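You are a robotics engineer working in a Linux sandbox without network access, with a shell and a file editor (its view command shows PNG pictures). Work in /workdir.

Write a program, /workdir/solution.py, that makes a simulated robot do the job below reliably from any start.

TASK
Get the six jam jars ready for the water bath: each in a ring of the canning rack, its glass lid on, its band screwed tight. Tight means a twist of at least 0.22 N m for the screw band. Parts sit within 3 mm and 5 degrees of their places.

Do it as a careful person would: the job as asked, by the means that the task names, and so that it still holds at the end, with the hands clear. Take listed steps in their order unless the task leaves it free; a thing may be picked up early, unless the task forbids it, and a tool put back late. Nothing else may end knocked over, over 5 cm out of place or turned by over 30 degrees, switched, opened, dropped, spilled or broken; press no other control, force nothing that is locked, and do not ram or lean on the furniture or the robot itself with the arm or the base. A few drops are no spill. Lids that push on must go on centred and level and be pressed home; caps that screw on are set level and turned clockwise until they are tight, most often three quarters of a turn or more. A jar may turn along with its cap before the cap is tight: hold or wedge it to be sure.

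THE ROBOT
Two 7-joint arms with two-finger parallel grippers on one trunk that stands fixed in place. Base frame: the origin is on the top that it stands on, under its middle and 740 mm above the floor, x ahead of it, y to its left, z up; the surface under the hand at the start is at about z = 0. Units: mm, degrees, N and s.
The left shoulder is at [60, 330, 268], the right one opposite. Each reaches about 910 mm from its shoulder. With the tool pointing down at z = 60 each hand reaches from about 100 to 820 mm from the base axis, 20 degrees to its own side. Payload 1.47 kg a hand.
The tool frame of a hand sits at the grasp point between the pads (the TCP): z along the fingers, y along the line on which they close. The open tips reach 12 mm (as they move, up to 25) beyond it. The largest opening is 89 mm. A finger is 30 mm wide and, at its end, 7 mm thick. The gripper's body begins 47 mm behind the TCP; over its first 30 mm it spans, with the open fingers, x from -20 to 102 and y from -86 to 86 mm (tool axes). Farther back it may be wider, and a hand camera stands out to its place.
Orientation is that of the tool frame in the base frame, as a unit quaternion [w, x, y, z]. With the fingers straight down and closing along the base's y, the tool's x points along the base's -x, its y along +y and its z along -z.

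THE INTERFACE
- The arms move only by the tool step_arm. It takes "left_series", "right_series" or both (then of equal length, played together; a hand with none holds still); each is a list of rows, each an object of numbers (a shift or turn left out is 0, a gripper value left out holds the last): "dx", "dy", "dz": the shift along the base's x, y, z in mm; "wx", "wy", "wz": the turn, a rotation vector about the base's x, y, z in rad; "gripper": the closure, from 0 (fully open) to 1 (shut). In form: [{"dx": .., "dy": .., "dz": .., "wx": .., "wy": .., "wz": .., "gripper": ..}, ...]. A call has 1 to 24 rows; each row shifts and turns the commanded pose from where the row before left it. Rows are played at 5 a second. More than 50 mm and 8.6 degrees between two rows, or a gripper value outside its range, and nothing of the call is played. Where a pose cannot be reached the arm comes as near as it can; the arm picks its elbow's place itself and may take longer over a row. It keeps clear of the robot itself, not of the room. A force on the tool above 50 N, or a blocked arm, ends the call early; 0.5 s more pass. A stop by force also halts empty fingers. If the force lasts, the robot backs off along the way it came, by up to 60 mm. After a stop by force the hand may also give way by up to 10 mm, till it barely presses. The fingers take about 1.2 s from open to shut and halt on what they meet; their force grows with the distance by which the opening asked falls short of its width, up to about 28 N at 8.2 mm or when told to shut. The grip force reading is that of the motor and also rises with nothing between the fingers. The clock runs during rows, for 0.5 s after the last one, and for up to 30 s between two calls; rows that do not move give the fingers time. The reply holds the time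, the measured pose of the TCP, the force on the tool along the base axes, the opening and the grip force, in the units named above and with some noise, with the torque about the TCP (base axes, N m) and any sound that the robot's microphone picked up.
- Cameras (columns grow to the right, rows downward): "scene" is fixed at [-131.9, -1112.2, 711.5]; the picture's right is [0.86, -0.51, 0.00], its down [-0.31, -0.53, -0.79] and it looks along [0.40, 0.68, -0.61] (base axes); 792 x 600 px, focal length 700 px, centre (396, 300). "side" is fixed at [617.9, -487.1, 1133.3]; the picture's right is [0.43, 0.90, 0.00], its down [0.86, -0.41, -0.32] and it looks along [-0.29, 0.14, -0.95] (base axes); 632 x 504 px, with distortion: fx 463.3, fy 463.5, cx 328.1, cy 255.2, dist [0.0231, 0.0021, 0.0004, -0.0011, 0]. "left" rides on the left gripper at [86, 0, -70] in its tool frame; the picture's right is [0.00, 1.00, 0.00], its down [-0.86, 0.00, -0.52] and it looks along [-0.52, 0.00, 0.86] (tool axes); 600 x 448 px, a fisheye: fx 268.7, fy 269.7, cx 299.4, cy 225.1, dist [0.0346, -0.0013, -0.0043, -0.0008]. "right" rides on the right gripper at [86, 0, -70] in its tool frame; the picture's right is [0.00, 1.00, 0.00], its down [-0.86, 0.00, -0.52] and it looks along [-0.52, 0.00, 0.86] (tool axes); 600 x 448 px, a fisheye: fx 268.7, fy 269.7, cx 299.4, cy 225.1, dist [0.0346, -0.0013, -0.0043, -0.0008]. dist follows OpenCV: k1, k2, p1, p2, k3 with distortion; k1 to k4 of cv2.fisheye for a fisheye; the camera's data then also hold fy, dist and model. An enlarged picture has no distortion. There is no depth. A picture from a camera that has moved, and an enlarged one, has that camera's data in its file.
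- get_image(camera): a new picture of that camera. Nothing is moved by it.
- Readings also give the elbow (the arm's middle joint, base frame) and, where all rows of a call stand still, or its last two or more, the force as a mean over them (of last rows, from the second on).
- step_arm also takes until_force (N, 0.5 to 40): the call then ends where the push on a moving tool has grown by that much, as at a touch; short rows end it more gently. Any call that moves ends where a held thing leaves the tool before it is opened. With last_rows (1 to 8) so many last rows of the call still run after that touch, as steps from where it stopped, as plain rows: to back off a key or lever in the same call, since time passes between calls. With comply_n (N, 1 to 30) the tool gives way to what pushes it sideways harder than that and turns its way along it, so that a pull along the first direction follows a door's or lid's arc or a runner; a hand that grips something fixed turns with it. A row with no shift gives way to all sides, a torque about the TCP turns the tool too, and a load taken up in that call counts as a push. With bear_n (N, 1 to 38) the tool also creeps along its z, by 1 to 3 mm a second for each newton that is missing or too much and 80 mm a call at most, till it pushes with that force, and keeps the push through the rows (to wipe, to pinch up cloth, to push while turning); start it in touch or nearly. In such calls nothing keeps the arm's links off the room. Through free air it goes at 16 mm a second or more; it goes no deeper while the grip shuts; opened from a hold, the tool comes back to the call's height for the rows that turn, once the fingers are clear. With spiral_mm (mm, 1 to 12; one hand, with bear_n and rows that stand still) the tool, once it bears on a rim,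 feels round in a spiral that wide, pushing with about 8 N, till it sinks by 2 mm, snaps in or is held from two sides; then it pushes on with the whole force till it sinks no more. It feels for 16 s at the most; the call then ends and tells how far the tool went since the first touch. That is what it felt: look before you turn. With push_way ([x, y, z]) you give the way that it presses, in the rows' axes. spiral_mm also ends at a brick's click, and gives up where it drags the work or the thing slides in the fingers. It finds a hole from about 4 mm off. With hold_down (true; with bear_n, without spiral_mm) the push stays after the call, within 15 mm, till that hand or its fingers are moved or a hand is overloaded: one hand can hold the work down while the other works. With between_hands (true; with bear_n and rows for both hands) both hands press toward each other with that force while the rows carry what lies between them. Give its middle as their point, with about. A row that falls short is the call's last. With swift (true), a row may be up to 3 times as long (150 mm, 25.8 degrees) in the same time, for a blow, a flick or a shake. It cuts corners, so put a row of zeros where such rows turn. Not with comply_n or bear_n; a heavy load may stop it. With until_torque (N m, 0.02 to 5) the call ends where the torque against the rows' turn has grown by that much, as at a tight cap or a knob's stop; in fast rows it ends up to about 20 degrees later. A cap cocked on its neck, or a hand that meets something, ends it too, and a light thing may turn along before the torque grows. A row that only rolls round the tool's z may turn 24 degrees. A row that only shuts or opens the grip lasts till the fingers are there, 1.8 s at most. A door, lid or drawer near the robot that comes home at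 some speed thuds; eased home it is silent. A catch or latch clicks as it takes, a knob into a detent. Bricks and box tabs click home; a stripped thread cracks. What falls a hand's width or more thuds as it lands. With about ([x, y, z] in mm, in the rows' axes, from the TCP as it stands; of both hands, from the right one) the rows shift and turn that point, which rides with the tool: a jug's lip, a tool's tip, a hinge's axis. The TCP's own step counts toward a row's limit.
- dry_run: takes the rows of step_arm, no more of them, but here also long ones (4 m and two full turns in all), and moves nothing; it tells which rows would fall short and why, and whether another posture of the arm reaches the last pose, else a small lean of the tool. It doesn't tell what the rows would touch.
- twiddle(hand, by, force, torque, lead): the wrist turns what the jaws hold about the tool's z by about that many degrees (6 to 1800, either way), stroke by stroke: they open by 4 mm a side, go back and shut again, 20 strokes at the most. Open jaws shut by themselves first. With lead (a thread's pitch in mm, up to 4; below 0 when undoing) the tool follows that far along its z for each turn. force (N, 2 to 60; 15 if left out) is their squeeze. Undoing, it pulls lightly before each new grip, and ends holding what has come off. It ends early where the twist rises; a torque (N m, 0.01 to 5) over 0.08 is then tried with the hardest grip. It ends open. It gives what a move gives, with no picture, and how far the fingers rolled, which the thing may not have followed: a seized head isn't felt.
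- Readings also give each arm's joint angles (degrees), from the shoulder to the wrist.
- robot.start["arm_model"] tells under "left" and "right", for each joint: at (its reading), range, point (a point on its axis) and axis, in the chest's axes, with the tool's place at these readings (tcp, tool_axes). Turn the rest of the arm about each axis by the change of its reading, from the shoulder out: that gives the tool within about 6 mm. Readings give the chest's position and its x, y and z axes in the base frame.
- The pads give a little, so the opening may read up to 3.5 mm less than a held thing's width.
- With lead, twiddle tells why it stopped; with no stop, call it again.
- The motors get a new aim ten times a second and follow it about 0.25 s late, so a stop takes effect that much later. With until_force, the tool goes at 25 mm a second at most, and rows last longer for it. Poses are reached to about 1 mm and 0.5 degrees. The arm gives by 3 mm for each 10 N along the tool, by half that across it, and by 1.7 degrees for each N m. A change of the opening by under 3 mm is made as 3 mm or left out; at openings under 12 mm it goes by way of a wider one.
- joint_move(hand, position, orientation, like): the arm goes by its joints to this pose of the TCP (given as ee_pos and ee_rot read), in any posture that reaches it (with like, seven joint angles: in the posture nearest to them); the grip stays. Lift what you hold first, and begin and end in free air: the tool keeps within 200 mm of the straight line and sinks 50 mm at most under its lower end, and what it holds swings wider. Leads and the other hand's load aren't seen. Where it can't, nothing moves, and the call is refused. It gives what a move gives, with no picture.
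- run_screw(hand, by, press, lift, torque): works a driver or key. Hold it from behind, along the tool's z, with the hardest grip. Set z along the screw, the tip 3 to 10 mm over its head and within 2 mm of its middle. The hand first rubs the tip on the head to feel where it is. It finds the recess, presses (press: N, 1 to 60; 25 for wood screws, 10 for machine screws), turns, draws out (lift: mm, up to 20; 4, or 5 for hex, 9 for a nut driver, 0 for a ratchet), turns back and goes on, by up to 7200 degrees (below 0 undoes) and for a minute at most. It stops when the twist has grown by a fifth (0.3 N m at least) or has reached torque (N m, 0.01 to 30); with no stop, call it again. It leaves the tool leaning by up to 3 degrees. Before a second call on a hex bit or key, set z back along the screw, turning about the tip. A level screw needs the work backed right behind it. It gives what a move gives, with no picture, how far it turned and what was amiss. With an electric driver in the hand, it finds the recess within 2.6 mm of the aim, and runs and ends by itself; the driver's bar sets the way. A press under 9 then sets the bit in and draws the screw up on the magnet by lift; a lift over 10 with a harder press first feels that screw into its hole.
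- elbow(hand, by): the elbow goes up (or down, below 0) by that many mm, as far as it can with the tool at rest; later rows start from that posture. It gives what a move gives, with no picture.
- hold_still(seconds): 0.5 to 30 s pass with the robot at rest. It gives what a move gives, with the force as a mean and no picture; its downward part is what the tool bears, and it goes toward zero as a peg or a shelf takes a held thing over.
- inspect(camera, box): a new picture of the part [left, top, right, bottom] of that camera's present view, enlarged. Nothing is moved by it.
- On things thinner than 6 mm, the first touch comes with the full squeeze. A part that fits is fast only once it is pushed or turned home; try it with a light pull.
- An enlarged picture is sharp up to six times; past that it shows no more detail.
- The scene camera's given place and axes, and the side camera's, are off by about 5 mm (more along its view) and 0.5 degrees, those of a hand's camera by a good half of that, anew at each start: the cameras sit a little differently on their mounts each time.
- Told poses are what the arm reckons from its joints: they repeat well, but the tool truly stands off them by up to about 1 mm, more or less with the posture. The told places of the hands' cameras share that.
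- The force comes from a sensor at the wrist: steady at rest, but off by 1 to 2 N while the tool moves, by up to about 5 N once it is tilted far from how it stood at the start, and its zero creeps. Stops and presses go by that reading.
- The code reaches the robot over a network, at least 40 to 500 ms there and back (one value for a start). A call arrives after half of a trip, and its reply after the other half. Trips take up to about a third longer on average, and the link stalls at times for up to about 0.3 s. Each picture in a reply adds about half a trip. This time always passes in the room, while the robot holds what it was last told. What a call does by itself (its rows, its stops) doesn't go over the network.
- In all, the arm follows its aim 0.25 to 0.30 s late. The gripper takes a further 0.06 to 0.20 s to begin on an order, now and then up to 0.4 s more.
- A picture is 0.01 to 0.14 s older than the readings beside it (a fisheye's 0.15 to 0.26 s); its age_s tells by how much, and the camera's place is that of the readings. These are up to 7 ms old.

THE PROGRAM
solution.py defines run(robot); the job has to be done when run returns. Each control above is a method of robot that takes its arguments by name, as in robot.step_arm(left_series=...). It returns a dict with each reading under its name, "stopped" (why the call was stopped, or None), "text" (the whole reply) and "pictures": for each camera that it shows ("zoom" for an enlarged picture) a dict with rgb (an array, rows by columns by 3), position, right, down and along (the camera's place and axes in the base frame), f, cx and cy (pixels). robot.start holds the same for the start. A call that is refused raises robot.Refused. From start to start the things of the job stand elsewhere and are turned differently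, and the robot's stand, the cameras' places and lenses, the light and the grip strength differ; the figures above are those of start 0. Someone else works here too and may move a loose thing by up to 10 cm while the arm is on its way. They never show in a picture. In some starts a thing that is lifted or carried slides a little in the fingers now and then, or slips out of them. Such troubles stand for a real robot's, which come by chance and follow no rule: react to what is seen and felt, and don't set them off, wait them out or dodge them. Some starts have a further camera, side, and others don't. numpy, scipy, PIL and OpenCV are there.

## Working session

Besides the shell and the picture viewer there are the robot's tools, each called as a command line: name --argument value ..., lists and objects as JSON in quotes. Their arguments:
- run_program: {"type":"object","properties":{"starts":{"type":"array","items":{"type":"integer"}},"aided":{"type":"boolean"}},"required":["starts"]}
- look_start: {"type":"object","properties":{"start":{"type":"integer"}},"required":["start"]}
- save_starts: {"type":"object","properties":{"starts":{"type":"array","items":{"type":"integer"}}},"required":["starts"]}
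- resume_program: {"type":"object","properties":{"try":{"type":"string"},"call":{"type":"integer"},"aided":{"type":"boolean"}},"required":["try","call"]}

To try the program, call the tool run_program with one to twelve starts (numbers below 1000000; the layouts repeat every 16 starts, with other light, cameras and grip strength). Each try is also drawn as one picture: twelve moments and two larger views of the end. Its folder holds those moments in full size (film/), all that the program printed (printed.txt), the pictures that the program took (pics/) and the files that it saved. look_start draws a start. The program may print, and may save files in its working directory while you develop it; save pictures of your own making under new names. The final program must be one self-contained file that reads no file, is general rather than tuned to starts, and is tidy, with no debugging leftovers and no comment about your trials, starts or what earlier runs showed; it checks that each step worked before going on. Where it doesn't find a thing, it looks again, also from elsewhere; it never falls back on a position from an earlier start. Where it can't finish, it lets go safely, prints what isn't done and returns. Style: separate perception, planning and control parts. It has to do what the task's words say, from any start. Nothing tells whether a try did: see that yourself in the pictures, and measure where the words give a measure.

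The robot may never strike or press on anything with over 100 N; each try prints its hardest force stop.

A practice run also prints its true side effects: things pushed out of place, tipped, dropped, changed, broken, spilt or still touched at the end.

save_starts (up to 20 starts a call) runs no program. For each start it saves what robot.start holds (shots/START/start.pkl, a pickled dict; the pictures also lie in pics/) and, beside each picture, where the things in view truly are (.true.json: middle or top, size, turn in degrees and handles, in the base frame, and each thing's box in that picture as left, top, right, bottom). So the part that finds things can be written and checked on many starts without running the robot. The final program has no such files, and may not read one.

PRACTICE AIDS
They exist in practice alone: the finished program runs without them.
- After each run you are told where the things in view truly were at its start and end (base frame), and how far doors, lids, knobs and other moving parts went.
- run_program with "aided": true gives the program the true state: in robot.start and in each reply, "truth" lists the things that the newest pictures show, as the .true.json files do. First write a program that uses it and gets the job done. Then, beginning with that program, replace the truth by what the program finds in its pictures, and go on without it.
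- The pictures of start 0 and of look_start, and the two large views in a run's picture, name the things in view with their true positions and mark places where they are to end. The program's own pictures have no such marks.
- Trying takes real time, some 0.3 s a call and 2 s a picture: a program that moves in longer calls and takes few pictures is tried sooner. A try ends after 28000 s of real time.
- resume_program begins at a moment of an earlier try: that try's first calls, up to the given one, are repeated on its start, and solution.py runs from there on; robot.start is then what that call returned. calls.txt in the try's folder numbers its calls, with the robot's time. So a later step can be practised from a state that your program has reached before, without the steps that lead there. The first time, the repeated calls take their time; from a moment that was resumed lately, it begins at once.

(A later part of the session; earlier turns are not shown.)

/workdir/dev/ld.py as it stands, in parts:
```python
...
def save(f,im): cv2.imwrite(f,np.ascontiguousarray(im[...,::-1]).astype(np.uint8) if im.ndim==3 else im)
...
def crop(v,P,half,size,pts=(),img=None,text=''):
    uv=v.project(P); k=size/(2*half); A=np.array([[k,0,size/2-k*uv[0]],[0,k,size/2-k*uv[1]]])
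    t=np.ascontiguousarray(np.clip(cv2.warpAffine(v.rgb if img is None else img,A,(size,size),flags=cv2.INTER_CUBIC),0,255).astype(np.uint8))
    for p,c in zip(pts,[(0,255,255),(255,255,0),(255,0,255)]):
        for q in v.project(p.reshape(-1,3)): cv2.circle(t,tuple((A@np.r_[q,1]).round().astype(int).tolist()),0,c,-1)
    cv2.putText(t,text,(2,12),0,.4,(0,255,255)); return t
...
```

run_program --starts '[90,91,92,93,94,95,96,97,98,99]'

```text
start 90: the program ran to its end; ended at 1678 s after 865 calls; force stops 0; side effects: none; picture: runs/039_start90/film.png
truly, at the start (base frame, mm): canning rack middle [416.0, 81.0, 35.0], turned 179.0 degrees; red jam jar middle [291.0, 398.0, 40.0], turned 51.0 degrees; glass lid middle [393.0, 401.0, 7.0], turned -170.0 degrees; red jam jar middle [139.0, 488.0, 40.0], turned 139.0 degrees; glass lid middle [122.0, 183.0, 7.0], turned -73.0 degrees; red jam jar middle [528.0, 475.0, 40.0], turned -119.0 degrees; glass lid middle [249.0, 284.0, 7.0], turned 152.0 degrees; red jam jar middle [550.0, 384.0, 40.0], turned -167.0 degrees; glass lid middle [213.0, -295.0, 7.0], turned 165.0 degrees; red jam jar middle [463.0, 296.0, 40.0], turned -92.0 degrees; glass lid middle [233.0, 54.0, 7.0], turned 163.0 degrees; red jam jar middle [265.0, 514.0, 40.0], turned -168.0 degrees; glass lid middle [424.0, -215.0, 7.0], turned -115.0 degrees; screw band middle [95.0, 54.0, 11.0], turned -179.0 degrees; screw band middle [101.0, -108.0, 11.0], turned -111.0 degrees; screw band middle [216.0, -114.0, 11.0], turned 96.0 degrees
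truly, at the end (base frame, mm): canning rack middle [417.0, 81.0, 35.0], turned 179.0 degrees; red jam jar middle [458.0, 148.0, 48.0], turned -57.0 degrees; glass lid middle [458.0, 148.0, 88.0], turned -177.0 degrees; red jam jar middle [497.0, 80.0, 48.0], turned 117.0 degrees; glass lid middle [498.0, 80.0, 88.0], turned -146.0 degrees; red jam jar middle [454.0, 10.0, 48.0], turned -99.0 degrees; glass lid middle [378.0, 152.0, 88.0], turned -24.0 degrees; red jam jar middle [378.0, 152.0, 48.0], turned 97.0 degrees; glass lid middle [454.0, 11.0, 88.0], turned -131.0 degrees; red jam jar middle [338.0, 83.0, 48.0], turned 20.0 degrees; glass lid middle [338.0, 82.0, 88.0], turned -142.0 degrees; red jam jar middle [375.0, 12.0, 48.0], turned -158.0 degrees; glass lid middle [375.0, 12.0, 88.0], turned 1.0 degrees; screw band middle [497.0, 80.0, 87.0], turned 14.0 degrees; screw band middle [378.0, 152.0, 87.0], turned -94.0 degrees; screw band middle [458.0, 148.0, 87.0], turned 16.0 degrees
Setback: the grip missed the lid.

start 91: the program ran to its end; ended at 1458 s after 821 calls; force stops 0; side effects: none; picture: runs/039_start91/film.png
truly, at the start (base frame, mm): canning rack middle [355.0, 10.0, 35.0], turned -90.0 degrees; red jam jar middle [449.0, 198.0, 40.0], turned -71.0 degrees; glass lid middle [173.0, 44.0, 7.0], turned 117.0 degrees; red jam jar middle [336.0, 301.0, 40.0], turned -64.0 degrees; glass lid middle [266.0, 201.0, 7.0], turned 4.0 degrees; red jam jar middle [159.0, 460.0, 40.0], turned -156.0 degrees; glass lid middle [521.0, 443.0, 7.0], turned 75.0 degrees; red jam jar middle [294.0, 421.0, 40.0], turned -89.0 degrees; glass lid middle [202.0, -165.0, 7.0], turned -112.0 degrees; red jam jar middle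 [520.0, 339.0, 40.0], turned 46.0 degrees; glass lid middle [202.0, -277.0, 7.0], turned 115.0 degrees; red jam jar middle [376.0, 410.0, 40.0], turned -81.0 degrees; glass lid middle [292.0, -182.0, 7.0], turned -88.0 degrees; screw band middle [182.0, -39.0, 11.0], turned 88.0 degrees; screw band middle [522.0, -290.0, 11.0], turned -172.0 degrees; screw band middle [263.0, -473.0, 11.0], turned -8.0 degrees
truly, at the end (base frame, mm): canning rack middle [355.0, 10.0, 35.0], turned -90.0 degrees; red jam jar middle [425.0, -29.0, 48.0], turned 69.0 degrees; glass lid middle [425.0, 50.0, 88.0], turned 15.0 degrees; red jam jar middle [286.0, -28.0, 48.0], turned -24.0 degrees; glass lid middle [355.0, 91.0, 88.0], turned 71.0 degrees; red jam jar middle [355.0, -70.0, 48.0], turned -49.0 degrees; glass lid middle [286.0, 50.0, 88.0], turned 151.0 degrees; red jam jar middle [286.0, 50.0, 48.0], turned 172.0 degrees; glass lid middle [287.0, -29.0, 88.0], turned -106.0 degrees; red jam jar middle [355.0, 90.0, 48.0], turned -170.0 degrees; glass lid middle [355.0, -70.0, 88.0], turned -41.0 degrees; red jam jar middle [425.0, 51.0, 48.0], turned -56.0 degrees; glass lid middle [425.0, -29.0, 88.0], turned 174.0 degrees; screw band middle [355.0, 90.0, 87.0], turned 144.0 degrees; screw band middle [425.0, -29.0, 87.0], turned 10.0 degrees; screw band middle [286.0, 50.0, 87.0], turned -171.0 degrees

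start 92: the program ran to its end; ended at 1713 s after 855 calls; force stops 0; side effects: none; picture: runs/039_start92/film.png
truly, at the start (base frame, mm): canning rack middle [326.0, -286.0, 35.0], turned -91.0 degrees; red jam jar middle [334.0, -108.0, 40.0], turned 140.0 degrees; glass lid middle [196.0, -112.0, 7.0], turned -69.0 degrees; red jam jar middle [305.0, -8.0, 40.0], turned -69.0 degrees; glass lid middle [92.0, -22.0, 7.0], turned -99.0 degrees; red jam jar middle [497.0, 65.0, 40.0], turned -16.0 degrees; glass lid middle [209.0, 5.0, 7.0], turned -92.0 degrees; red jam jar middle [448.0, -87.0, 40.0], turned -8.0 degrees; glass lid middle [95.0, -197.0, 7.0], turned -100.0 degrees; red jam jar middle [345.0, 143.0, 40.0], turned 100.0 degrees; glass lid middle [122.0, -431.0, 7.0], turned -9.0 degrees; red jam jar middle [398.0, 2.0, 40.0], turned -70.0 degrees; glass lid middle [88.0, -657.0, 7.0], turned 134.0 degrees; screw band middle [234.0, -477.0, 11.0], turned -63.0 degrees; screw band middle [311.0, -564.0, 11.0], turned 175.0 degrees; screw band middle [267.0, -666.0, 11.0], turned 163.0 degrees
truly, at the end (base frame, mm): canning rack middle [326.0, -287.0, 35.0], turned -91.0 degrees; red jam jar middle [325.0, -367.0, 48.0], turned -30.0 degrees; glass lid middle [257.0, -325.0, 88.0], turned -161.0 degrees; red jam jar middle [328.0, -207.0, 48.0], turned -6.0 degrees; glass lid middle [328.0, -208.0, 88.0], turned 171.0 degrees; red jam jar middle [396.0, -328.0, 48.0], turned 127.0 degrees; glass lid middle [258.0, -246.0, 88.0], turned 1.0 degrees; red jam jar middle [258.0, -245.0, 48.0], turned 109.0 degrees; glass lid middle [326.0, -367.0, 88.0], turned -117.0 degrees; red jam jar middle [257.0, -326.0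, 48.0], turned 16.0 degrees; glass lid middle [396.0, -327.0, 88.0], turned -96.0 degrees; red jam jar middle [397.0, -248.0, 48.0], turned 48.0 degrees; glass lid middle [396.0, -248.0, 88.0], turned -88.0 degrees; screw band middle [396.0, -328.0, 87.0], turned -117.0 degrees; screw band middle [325.0, -367.0, 87.0], turned -106.0 degrees; screw band middle [328.0, -207.0, 87.0], turned 121.0 degrees

start 93: the program ran to its end; ended at 1836 s after 832 calls; force stops 0; side effects: none; picture: runs/039_start93/film.png
truly, at the start (base frame, mm): canning rack middle [355.0, 110.0, 35.0], turned -90.0 degrees; red jam jar middle [134.0, 468.0, 40.0], turned -3.0 degrees; glass lid middle [150.0, 231.0, 7.0], turned 56.0 degrees; red jam jar middle [391.0, 362.0, 40.0], turned 10.0 degrees; glass lid middle [261.0, 277.0, 7.0], turned 6.0 degrees; red jam jar middle [413.0, 466.0, 40.0], turned -109.0 degrees; glass lid middle [388.0, 550.0, 7.0], turned -84.0 degrees; red jam jar middle [486.0, 305.0, 40.0], turned -27.0 degrees; glass lid middle [140.0, -253.0, 7.0], turned 12.0 degrees; red jam jar middle [537.0, 490.0, 40.0], turned -157.0 degrees; glass lid middle [154.0, 109.0, 7.0], turned -5.0 degrees; red jam jar middle [291.0, 386.0, 40.0], turned 96.0 degrees; glass lid middle [284.0, -333.0, 7.0], turned -170.0 degrees; screw band middle [459.0, -102.0, 11.0], turned -101.0 degrees; screw band middle [213.0, -102.0, 11.0], turned 117.0 degrees; screw band middle [353.0, -86.0, 11.0], turned 7.0 degrees
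truly, at the end (base frame, mm): canning rack middle [355.0, 110.0, 35.0], turned -90.0 degrees; red jam jar middle [425.0, 70.0, 48.0], turned -63.0 degrees; glass lid middle [356.0, 190.0, 88.0], turned 163.0 degrees; red jam jar middle [356.0, 31.0, 48.0], turned -175.0 degrees; glass lid middle [285.0, 149.0, 88.0], turned -126.0 degrees; red jam jar middle [355.0, 190.0, 48.0], turned -62.0 degrees; glass lid middle [426.0, 151.0, 88.0], turned 1.0 degrees; red jam jar middle [286.0, 70.0, 48.0], turned 119.0 degrees; glass lid middle [356.0, 31.0, 88.0], turned 82.0 degrees; red jam jar middle [425.0, 151.0, 48.0], turned 154.0 degrees; glass lid middle [426.0, 70.0, 88.0], turned 133.0 degrees; red jam jar middle [286.0, 149.0, 48.0], turned 177.0 degrees; glass lid middle [287.0, 69.0, 88.0], turned -178.0 degrees; screw band middle [425.0, 70.0, 87.0], turned 34.0 degrees; screw band middle [425.0, 151.0, 87.0], turned 97.0 degrees; screw band middle [355.0, 190.0, 87.0], turned 61.0 degrees

start 94: the program ran to its end; ended at 1850 s after 908 calls; force stops 0; side effects: none; picture: runs/039_start94/film.png
truly, at the start (base frame, mm): canning rack middle [357.0, 213.0, 35.0], turned 88.0 degrees; red jam jar middle [149.0, 432.0, 40.0], turned 63.0 degrees; glass lid middle [256.0, 384.0, 7.0], turned -158.0 degrees; red jam jar middle [504.0, 435.0, 40.0], turned 175.0 degrees; glass lid middle [388.0, 489.0, 7.0], turned -114.0 degrees; red jam jar middle [366.0, 615.0, 40.0], turned 84.0 degrees; glass lid middle [276.0, 624.0, 7.0], turned -124.0 degrees; red jam jar middle [394.0, 391.0, 40.0], turned -157.0 degrees; glass lid middle [120.0, -175.0, 7.0], turned -111.0 degrees; red jam jar middle [298.0, 490.0, 40.0], turned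 50.0 degrees; glass lid middle [478.0, -92.0, 7.0], turned 174.0 degrees; red jam jar middle [534.0, 613.0, 40.0], turned 84.0 degrees; glass lid middle [249.0, 34.0, 7.0], turned -139.0 degrees; screw band middle [266.0, -122.0, 11.0], turned 75.0 degrees; screw band middle [370.0, -101.0, 11.0], turned -168.0 degrees; screw band middle [124.0, 34.0, 11.0], turned -71.0 degrees
truly, at the end (base frame, mm): canning rack middle [357.0, 213.0, 35.0], turned 88.0 degrees; red jam jar middle [428.0, 249.0, 48.0], turned 72.0 degrees; glass lid middle [359.0, 293.0, 88.0], turned -52.0 degrees; red jam jar middle [426.0, 171.0, 48.0], turned -116.0 degrees; glass lid middle [290.0, 254.0, 88.0], turned -152.0 degrees; red jam jar middle [290.0, 254.0, 48.0], turned 60.0 degrees; glass lid middle [427.0, 249.0, 88.0], turned 119.0 degrees; red jam jar middle [360.0, 294.0, 48.0], turned 170.0 degrees; glass lid middle [356.0, 134.0, 88.0], turned -74.0 degrees; red jam jar middle [355.0, 133.0, 48.0], turned 142.0 degrees; glass lid middle [288.0, 175.0, 88.0], turned 148.0 degrees; red jam jar middle [288.0, 175.0, 48.0], turned -132.0 degrees; glass lid middle [426.0, 172.0, 88.0], turned -30.0 degrees; screw band middle [360.0, 294.0, 87.0], turned -10.0 degrees; screw band middle [290.0, 254.0, 87.0], turned -134.0 degrees; screw band middle [428.0, 249.0, 87.0], turned 54.0 degrees
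Setback: the grip missed the jar.

start 95: the program ran to its end; ended at 1679 s after 969 calls; force stops 0; side effects: none; picture: runs/039_start95/film.png
truly, at the start (base frame, mm): canning rack middle [368.0, 9.0, 35.0], turned -91.0 degrees; red jam jar middle [384.0, 195.0, 40.0], turned -162.0 degrees; glass lid middle [452.0, 428.0, 7.0], turned -137.0 degrees; red jam jar middle [332.0, 361.0, 40.0], turned 55.0 degrees; glass lid middle [108.0, 210.0, 7.0], turned -33.0 degrees; red jam jar middle [253.0, 188.0, 40.0], turned 167.0 degrees; glass lid middle [125.0, -36.0, 7.0], turned -141.0 degrees; red jam jar middle [490.0, 178.0, 40.0], turned -13.0 degrees; glass lid middle [60.0, -118.0, 7.0], turned 80.0 degrees; red jam jar middle [518.0, 286.0, 40.0], turned -29.0 degrees; glass lid middle [262.0, -215.0, 7.0], turned 80.0 degrees; red jam jar middle [587.0, 432.0, 40.0], turned -27.0 degrees; glass lid middle [147.0, -270.0, 7.0], turned 164.0 degrees; screw band middle [348.0, -174.0, 11.0], turned -91.0 degrees; screw band middle [365.0, -283.0, 11.0], turned -55.0 degrees; screw band middle [186.0, -403.0, 11.0], turned 102.0 degrees
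truly, at the end (base frame, mm): canning rack middle [372.0, 2.0, 35.0], turned -91.0 degrees; red jam jar middle [374.0, 82.0, 48.0], turned -35.0 degrees; glass lid middle [374.0, 82.0, 88.0], turned 3.0 degrees; red jam jar middle [305.0, 43.0, 48.0], turned -24.0 degrees; glass lid middle [304.0, 43.0, 88.0], turned -147.0 degrees; red jam jar middle [372.0, -77.0, 48.0], turned -81.0 degrees; glass lid middle [443.0, 40.0, 88.0], turned -117.0 degrees; red jam jar middle [442.0, -39.0, 48.0], turned -82.0 degrees; glass lid middle [303.0, -36.0, 88.0], turned -176.0 degrees; red jam jar middle [303.0, -36.0, 48.0], turned 33.0 degrees; glass lid middle [372.0, -77.0, 88.0], turned -91.0 degrees; red jam jar middle [442.0, 40.0, 48.0], turned 157.0 degrees; glass lid middle [442.0, -39.0, 88.0], turned -27.0 degrees; screw band middle [303.0, -36.0, 87.0], turned -53.0 degrees; screw band middle [374.0, 82.0, 87.0], turned -138.0 degrees; screw band middle [442.0, 40.0, 87.0], turned -122.0 degrees
Setback: the jar slipped out of the hand.
Setback: joint_move was refused: it found no way there; nothing moved.

start 96: the program ran to its end; ended at 1710 s after 869 calls; force stops 0; side effects: none; picture: runs/039_start96/film.png
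truly, at the start (base frame, mm): canning rack middle [378.0, -289.0, 35.0], turned -93.0 degrees; red jam jar middle [310.0, -109.0, 40.0], turned 25.0 degrees; glass lid middle [152.0, -216.0, 7.0], turned -87.0 degrees; red jam jar middle [354.0, 13.0, 40.0], turned -98.0 degrees; glass lid middle [191.0, -92.0, 7.0], turned -73.0 degrees; red jam jar middle [239.0, -9.0, 40.0], turned 96.0 degrees; glass lid middle [130.0, 82.0, 7.0], turned 176.0 degrees; red jam jar middle [550.0, 176.0, 40.0], turned -116.0 degrees; glass lid middle [120.0, -555.0, 7.0], turned 11.0 degrees; red jam jar middle [409.0, -84.0, 40.0], turned -123.0 degrees; glass lid middle [367.0, -627.0, 7.0], turned -66.0 degrees; red jam jar middle [466.0, 21.0, 40.0], turned -97.0 degrees; glass lid middle [284.0, -777.0, 7.0], turned -48.0 degrees; screw band middle [319.0, -499.0, 11.0], turned 174.0 degrees; screw band middle [443.0, -538.0, 11.0], turned -178.0 degrees; screw band middle [414.0, -756.0, 11.0], turned -171.0 degrees
truly, at the end (base frame, mm): canning rack middle [378.0, -289.0, 35.0], turned -93.0 degrees; red jam jar middle [311.0, -246.0, 48.0], turned -160.0 degrees; glass lid middle [374.0, -369.0, 88.0], turned -38.0 degrees; red jam jar middle [445.0, -333.0, 48.0], turned 105.0 degrees; glass lid middle [382.0, -209.0, 88.0], turned -44.0 degrees; red jam jar middle [308.0, -325.0, 48.0], turned 76.0 degrees; glass lid middle [307.0, -325.0, 88.0], turned 166.0 degrees; red jam jar middle [382.0, -210.0, 48.0], turned 63.0 degrees; glass lid middle [445.0, -333.0, 88.0], turned -162.0 degrees; red jam jar middle [449.0, -252.0, 48.0], turned -115.0 degrees; glass lid middle [450.0, -252.0, 88.0], turned 180.0 degrees; red jam jar middle [374.0, -369.0, 48.0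], turned 111.0 degrees; glass lid middle [311.0, -246.0, 88.0], turned 101.0 degrees; screw band middle [382.0, -210.0, 87.0], turned 80.0 degrees; screw band middle [374.0, -369.0, 87.0], turned -140.0 degrees; screw band middle [445.0, -333.0, 87.0], turned 54.0 degrees

start 97: the program ran to its end; ended at 1474 s after 891 calls; force stops 0; side effects: none; picture: runs/039_start97/film.png
truly, at the start (base frame, mm): canning rack middle [375.0, -87.0, 35.0], turned -83.0 degrees; red jam jar middle [356.0, 107.0, 40.0], turned -92.0 degrees; glass lid middle [131.0, -113.0, 7.0], turned -25.0 degrees; red jam jar middle [252.0, 98.0, 40.0], turned -59.0 degrees; glass lid middle [238.0, 365.0, 7.0], turned 2.0 degrees; red jam jar middle [142.0, 14.0, 40.0], turned 47.0 degrees; glass lid middle [71.0, 156.0, 7.0], turned 177.0 degrees; red jam jar middle [461.0, 107.0, 40.0], turned -90.0 degrees; glass lid middle [428.0, -435.0, 7.0], turned 4.0 degrees; red jam jar middle [309.0, 207.0, 40.0], turned -8.0 degrees; glass lid middle [185.0, -548.0, 7.0], turned 134.0 degrees; red jam jar middle [440.0, 197.0, 40.0], turned 36.0 degrees; glass lid middle [569.0, -365.0, 7.0], turned 47.0 degrees; screw band middle [236.0, -434.0, 11.0], turned -139.0 degrees; screw band middle [185.0, -271.0, 11.0], turned 117.0 degrees; screw band middle [288.0, -558.0, 11.0], turned -150.0 degrees
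truly, at the end (base frame, mm): canning rack middle [375.0, -86.0, 35.0], turned -83.0 degrees; red jam jar middle [311.0, -133.0, 48.0], turned -127.0 degrees; glass lid middle [312.0, -133.0, 88.0], turned 91.0 degrees; red jam jar middle [449.0, -118.0, 48.0], turned -39.0 degrees; glass lid middle [366.0, -8.0, 88.0], turned 112.0 degrees; red jam jar middle [385.0, -167.0, 48.0], turned 131.0 degrees; glass lid middle [302.0, -56.0, 88.0], turned 107.0 degrees; red jam jar middle [437.0, -38.0, 48.0], turned 173.0 degrees; glass lid middle [449.0, -119.0, 88.0], turned -175.0 degrees; red jam jar middle [366.0, -8.0, 48.0], turned 3.0 degrees; glass lid middle [384.0, -166.0, 88.0], turned -46.0 degrees; red jam jar middle [302.0, -56.0, 48.0], turned -18.0 degrees; glass lid middle [437.0, -38.0, 88.0], turned 17.0 degrees; screw band middle [311.0, -133.0, 87.0], turned 38.0 degrees; screw band middle [366.0, -8.0, 87.0], turned 70.0 degrees; screw band middle [437.0, -38.0, 87.0], turned 10.0 degrees
Setback: the lid slipped out of the hand.

start 98: the program ran to its end; ended at 1442 s after 832 calls; force stops 0; side effects: none; picture: runs/039_start98/film.png
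truly, at the start (base frame, mm): canning rack middle [355.0, 110.0, 35.0], turned -90.0 degrees; red jam jar middle [355.0, 309.0, 40.0], turned -100.0 degrees; glass lid middle [256.0, 279.0, 7.0], turned -88.0 degrees; red jam jar middle [345.0, 413.0, 40.0], turned -113.0 degrees; glass lid middle [216.0, 382.0, 7.0], turned 36.0 degrees; red jam jar middle [374.0, 545.0, 40.0], turned 163.0 degrees; glass lid middle [126.0, 475.0, 7.0], turned 96.0 degrees; red jam jar middle [472.0, 335.0, 40.0], turned 155.0 degrees; glass lid middle [420.0, -178.0, 7.0], turned -168.0 degrees; red jam jar middle [151.0, 179.0, 40.0], turned 24.0 degrees; glass lid middle [506.0, -278.0, 7.0], turned -21.0 degrees; red jam jar middle [492.0, 467.0, 40.0], turned -41.0 degrees; glass lid middle [145.0, 44.0, 7.0], turned -36.0 degrees; screw band middle [264.0, -76.0, 11.0], turned -99.0 degrees; screw band middle [282.0, -176.0, 11.0], turned -180.0 degrees; screw band middle [137.0, -205.0, 11.0], turned -110.0 degrees
truly, at the end (base frame, mm): canning rack middle [355.0, 110.0, 35.0], turned -90.0 degrees; red jam jar middle [355.0, 28.0, 48.0], turned 56.0 degrees; glass lid middle [285.0, 150.0, 88.0], turned 141.0 degrees; red jam jar middle [355.0, 191.0, 48.0], turned -155.0 degrees; glass lid middle [424.0, 70.0, 88.0], turned 120.0 degrees; red jam jar middle [284.0, 69.0, 48.0], turned 160.0 degrees; glass lid middle [425.0, 150.0, 88.0], turned 84.0 degrees; red jam jar middle [425.0, 70.0, 48.0], turned -3.0 degrees; glass lid middle [355.0, 29.0, 88.0], turned -93.0 degrees; red jam jar middle [425.0, 150.0, 48.0], turned -173.0 degrees; glass lid middle [284.0, 69.0, 88.0], turned -87.0 degrees; red jam jar middle [285.0, 151.0, 48.0], turned -54.0 degrees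; glass lid middle [355.0, 192.0, 88.0], turned -178.0 degrees; screw band middle [355.0, 191.0, 87.0], turned -121.0 degrees; screw band middle [355.0, 28.0, 87.0], turned 85.0 degrees; screw band middle [425.0, 70.0, 87.0], turned -62.0 degrees

start 99: the program ran to its end; ended at 1596 s after 926 calls; force stops 0; side effects: none; picture: runs/039_start99/film.png
truly, at the start (base frame, mm): canning rack middle [362.0, 103.0, 35.0], turned -91.0 degrees; red jam jar middle [350.0, 292.0, 40.0], turned 160.0 degrees; glass lid middle [238.0, 356.0, 7.0], turned 162.0 degrees; red jam jar middle [161.0, 450.0, 40.0], turned -132.0 degrees; glass lid middle [533.0, 436.0, 7.0], turned 43.0 degrees; red jam jar middle [296.0, 449.0, 40.0], turned -6.0 degrees; glass lid middle [123.0, 163.0, 7.0], turned -103.0 degrees; red jam jar middle [480.0, 274.0, 40.0], turned -94.0 degrees; glass lid middle [215.0, -78.0, 7.0], turned 169.0 degrees; red jam jar middle [430.0, 402.0, 40.0], turned 180.0 degrees; glass lid middle [146.0, -164.0, 7.0], turned 98.0 degrees; red jam jar middle [378.0, 493.0, 40.0], turned 166.0 degrees; glass lid middle [348.0, -284.0, 7.0], turned 7.0 degrees; screw band middle [156.0, 37.0, 11.0], turned 87.0 degrees; screw band middle [479.0, -89.0, 11.0], turned -111.0 degrees; screw band middle [355.0, -76.0, 11.0], turned -98.0 degrees
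truly, at the end (base frame, mm): canning rack middle [362.0, 103.0, 35.0], turned -91.0 degrees; red jam jar middle [363.0, 182.0, 48.0], turned 178.0 degrees; glass lid middle [432.0, 63.0, 88.0], turned -170.0 degrees; red jam jar middle [361.0, 22.0, 48.0], turned -141.0 degrees; glass lid middle [434.0, 142.0, 88.0], turned 68.0 degrees; red jam jar middle [293.0, 144.0, 48.0], turned -46.0 degrees; glass lid middle [293.0, 144.0, 88.0], turned -167.0 degrees; red jam jar middle [431.0, 62.0, 48.0], turned 59.0 degrees; glass lid middle [363.0, 183.0, 88.0], turned -92.0 degrees; red jam jar middle [292.0, 63.0, 48.0], turned 158.0 degrees; glass lid middle [292.0, 63.0, 88.0], turned 143.0 degrees; red jam jar middle [433.0, 142.0, 48.0], turned 77.0 degrees; glass lid middle [361.0, 22.0, 88.0], turned 91.0 degrees; screw band middle [433.0, 142.0, 87.0], turned 75.0 degrees; screw band middle [293.0, 144.0, 87.0], turned 128.0 degrees; screw band middle [363.0, 182.0, 87.0], turned -63.0 degrees
Setback: the fingers met something on their way round the jar.
Setback: the closed jar slipped out of the hand.
```

```bash
cd /workdir; ls runs/039_start90/film; ls runs/039_start90/pics | tail -6; python3 - <<'E'
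import glob
from PIL import Image, ImageDraw
ims=[]
for s in range(90,100):
    f=sorted(glob.glob(f'runs/039_start{s}/pics/*.png'),key=lambda p:int(p.split('/')[-1].split('_')[0]))[-1]
    im=Image.open(f).convert('RGB').crop((120,0,480,300)); ImageDraw.Draw(im).text((4,4),f'{s} '+f.split('/')[-1],fill='yellow'); ims.append(im)
M=Image.new('RGB',(360*4,300*3))
for i,im in enumerate(ims): M.paste(im,(360*(i%4),300*(i//4)))
M.save('dev/m.png')
E
```

```text
00_0s.png
01_55s.png
02_99s.png
03_182s.png
04_263s.png
05_410s.png
06_565s.png
07_813s.png
08_955s.png
09_1181s.png
10_1382s.png
11_1678s.png
916_left.json
916_left.png
920_left.json
920_left.png
924_left.json
924_left.png
```

View /workdir/runs/039_start95/film.png

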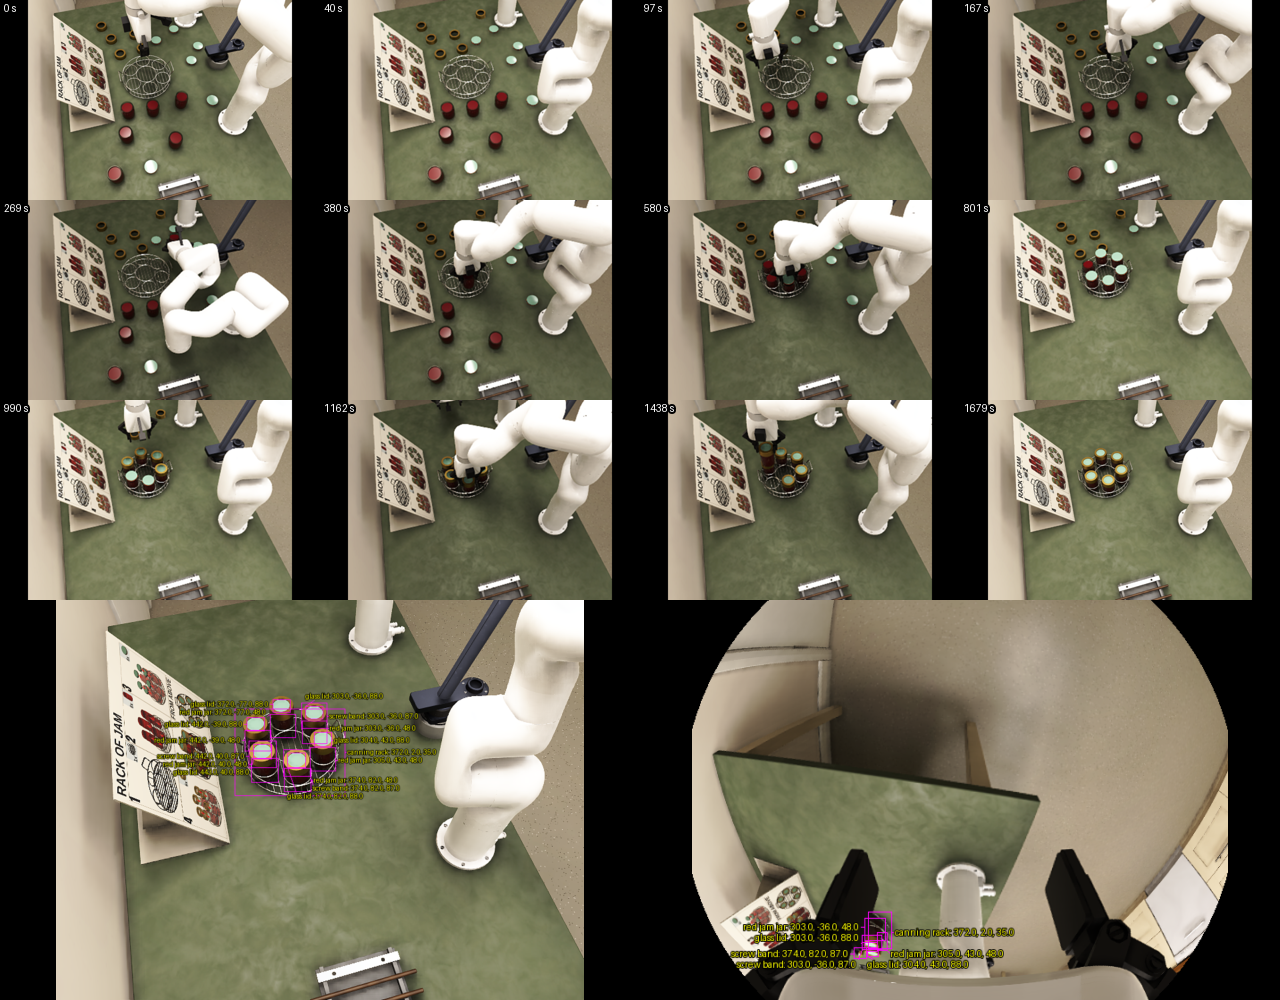

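View /workdir/dev/m.png

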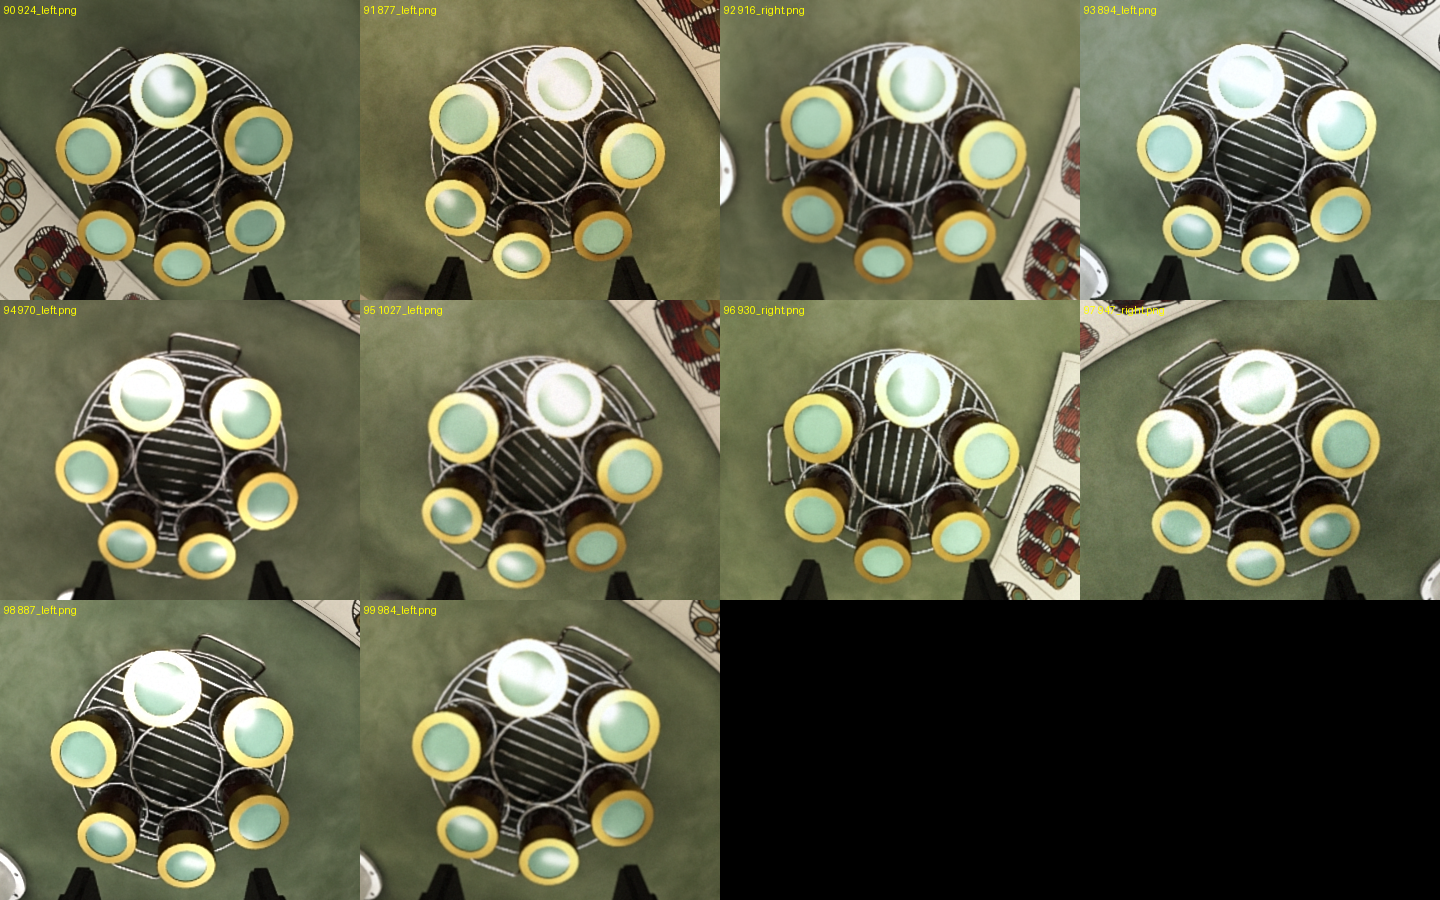

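```bash
cd /workdir; cmp solution.py dev/final_039.py && echo same; grep -n -i 'note(\|truth\|open(\|pickle\|debug\|trial\|#D\|keep(' solution.py; grep -n 'print(' solution.py; python3 -m pyflakes solution.py 2>&1 | head; grep -n '^# ' solution.py | grep -v -- '----'; tail -12 solution.py | cat -A | tail -5
```

```text
same
1968:                print(f"Setback: {setback}.")
2043:                print(f"Not done: ring {ring} {LACKS[stage]}.")
python3.13: No module named pyflakes
24:# The things and their measures
183:# Geometry
269:# Perception: pictures and the rack
562:# Perception: the parts and the table
877:# Planning
895:# How far a ring has got, what it then lacks and how high it is filled.
1278:# Control: the arms
1482:# Control: looking about, handling and screwing
1486:# (distance, azimuth, roll) of the survey's views, from the arm's own side inwards.
1938:# The job
    job = Job(robot)$
    try:$
        job.work()$
    finally:$
        job.finish()$
```

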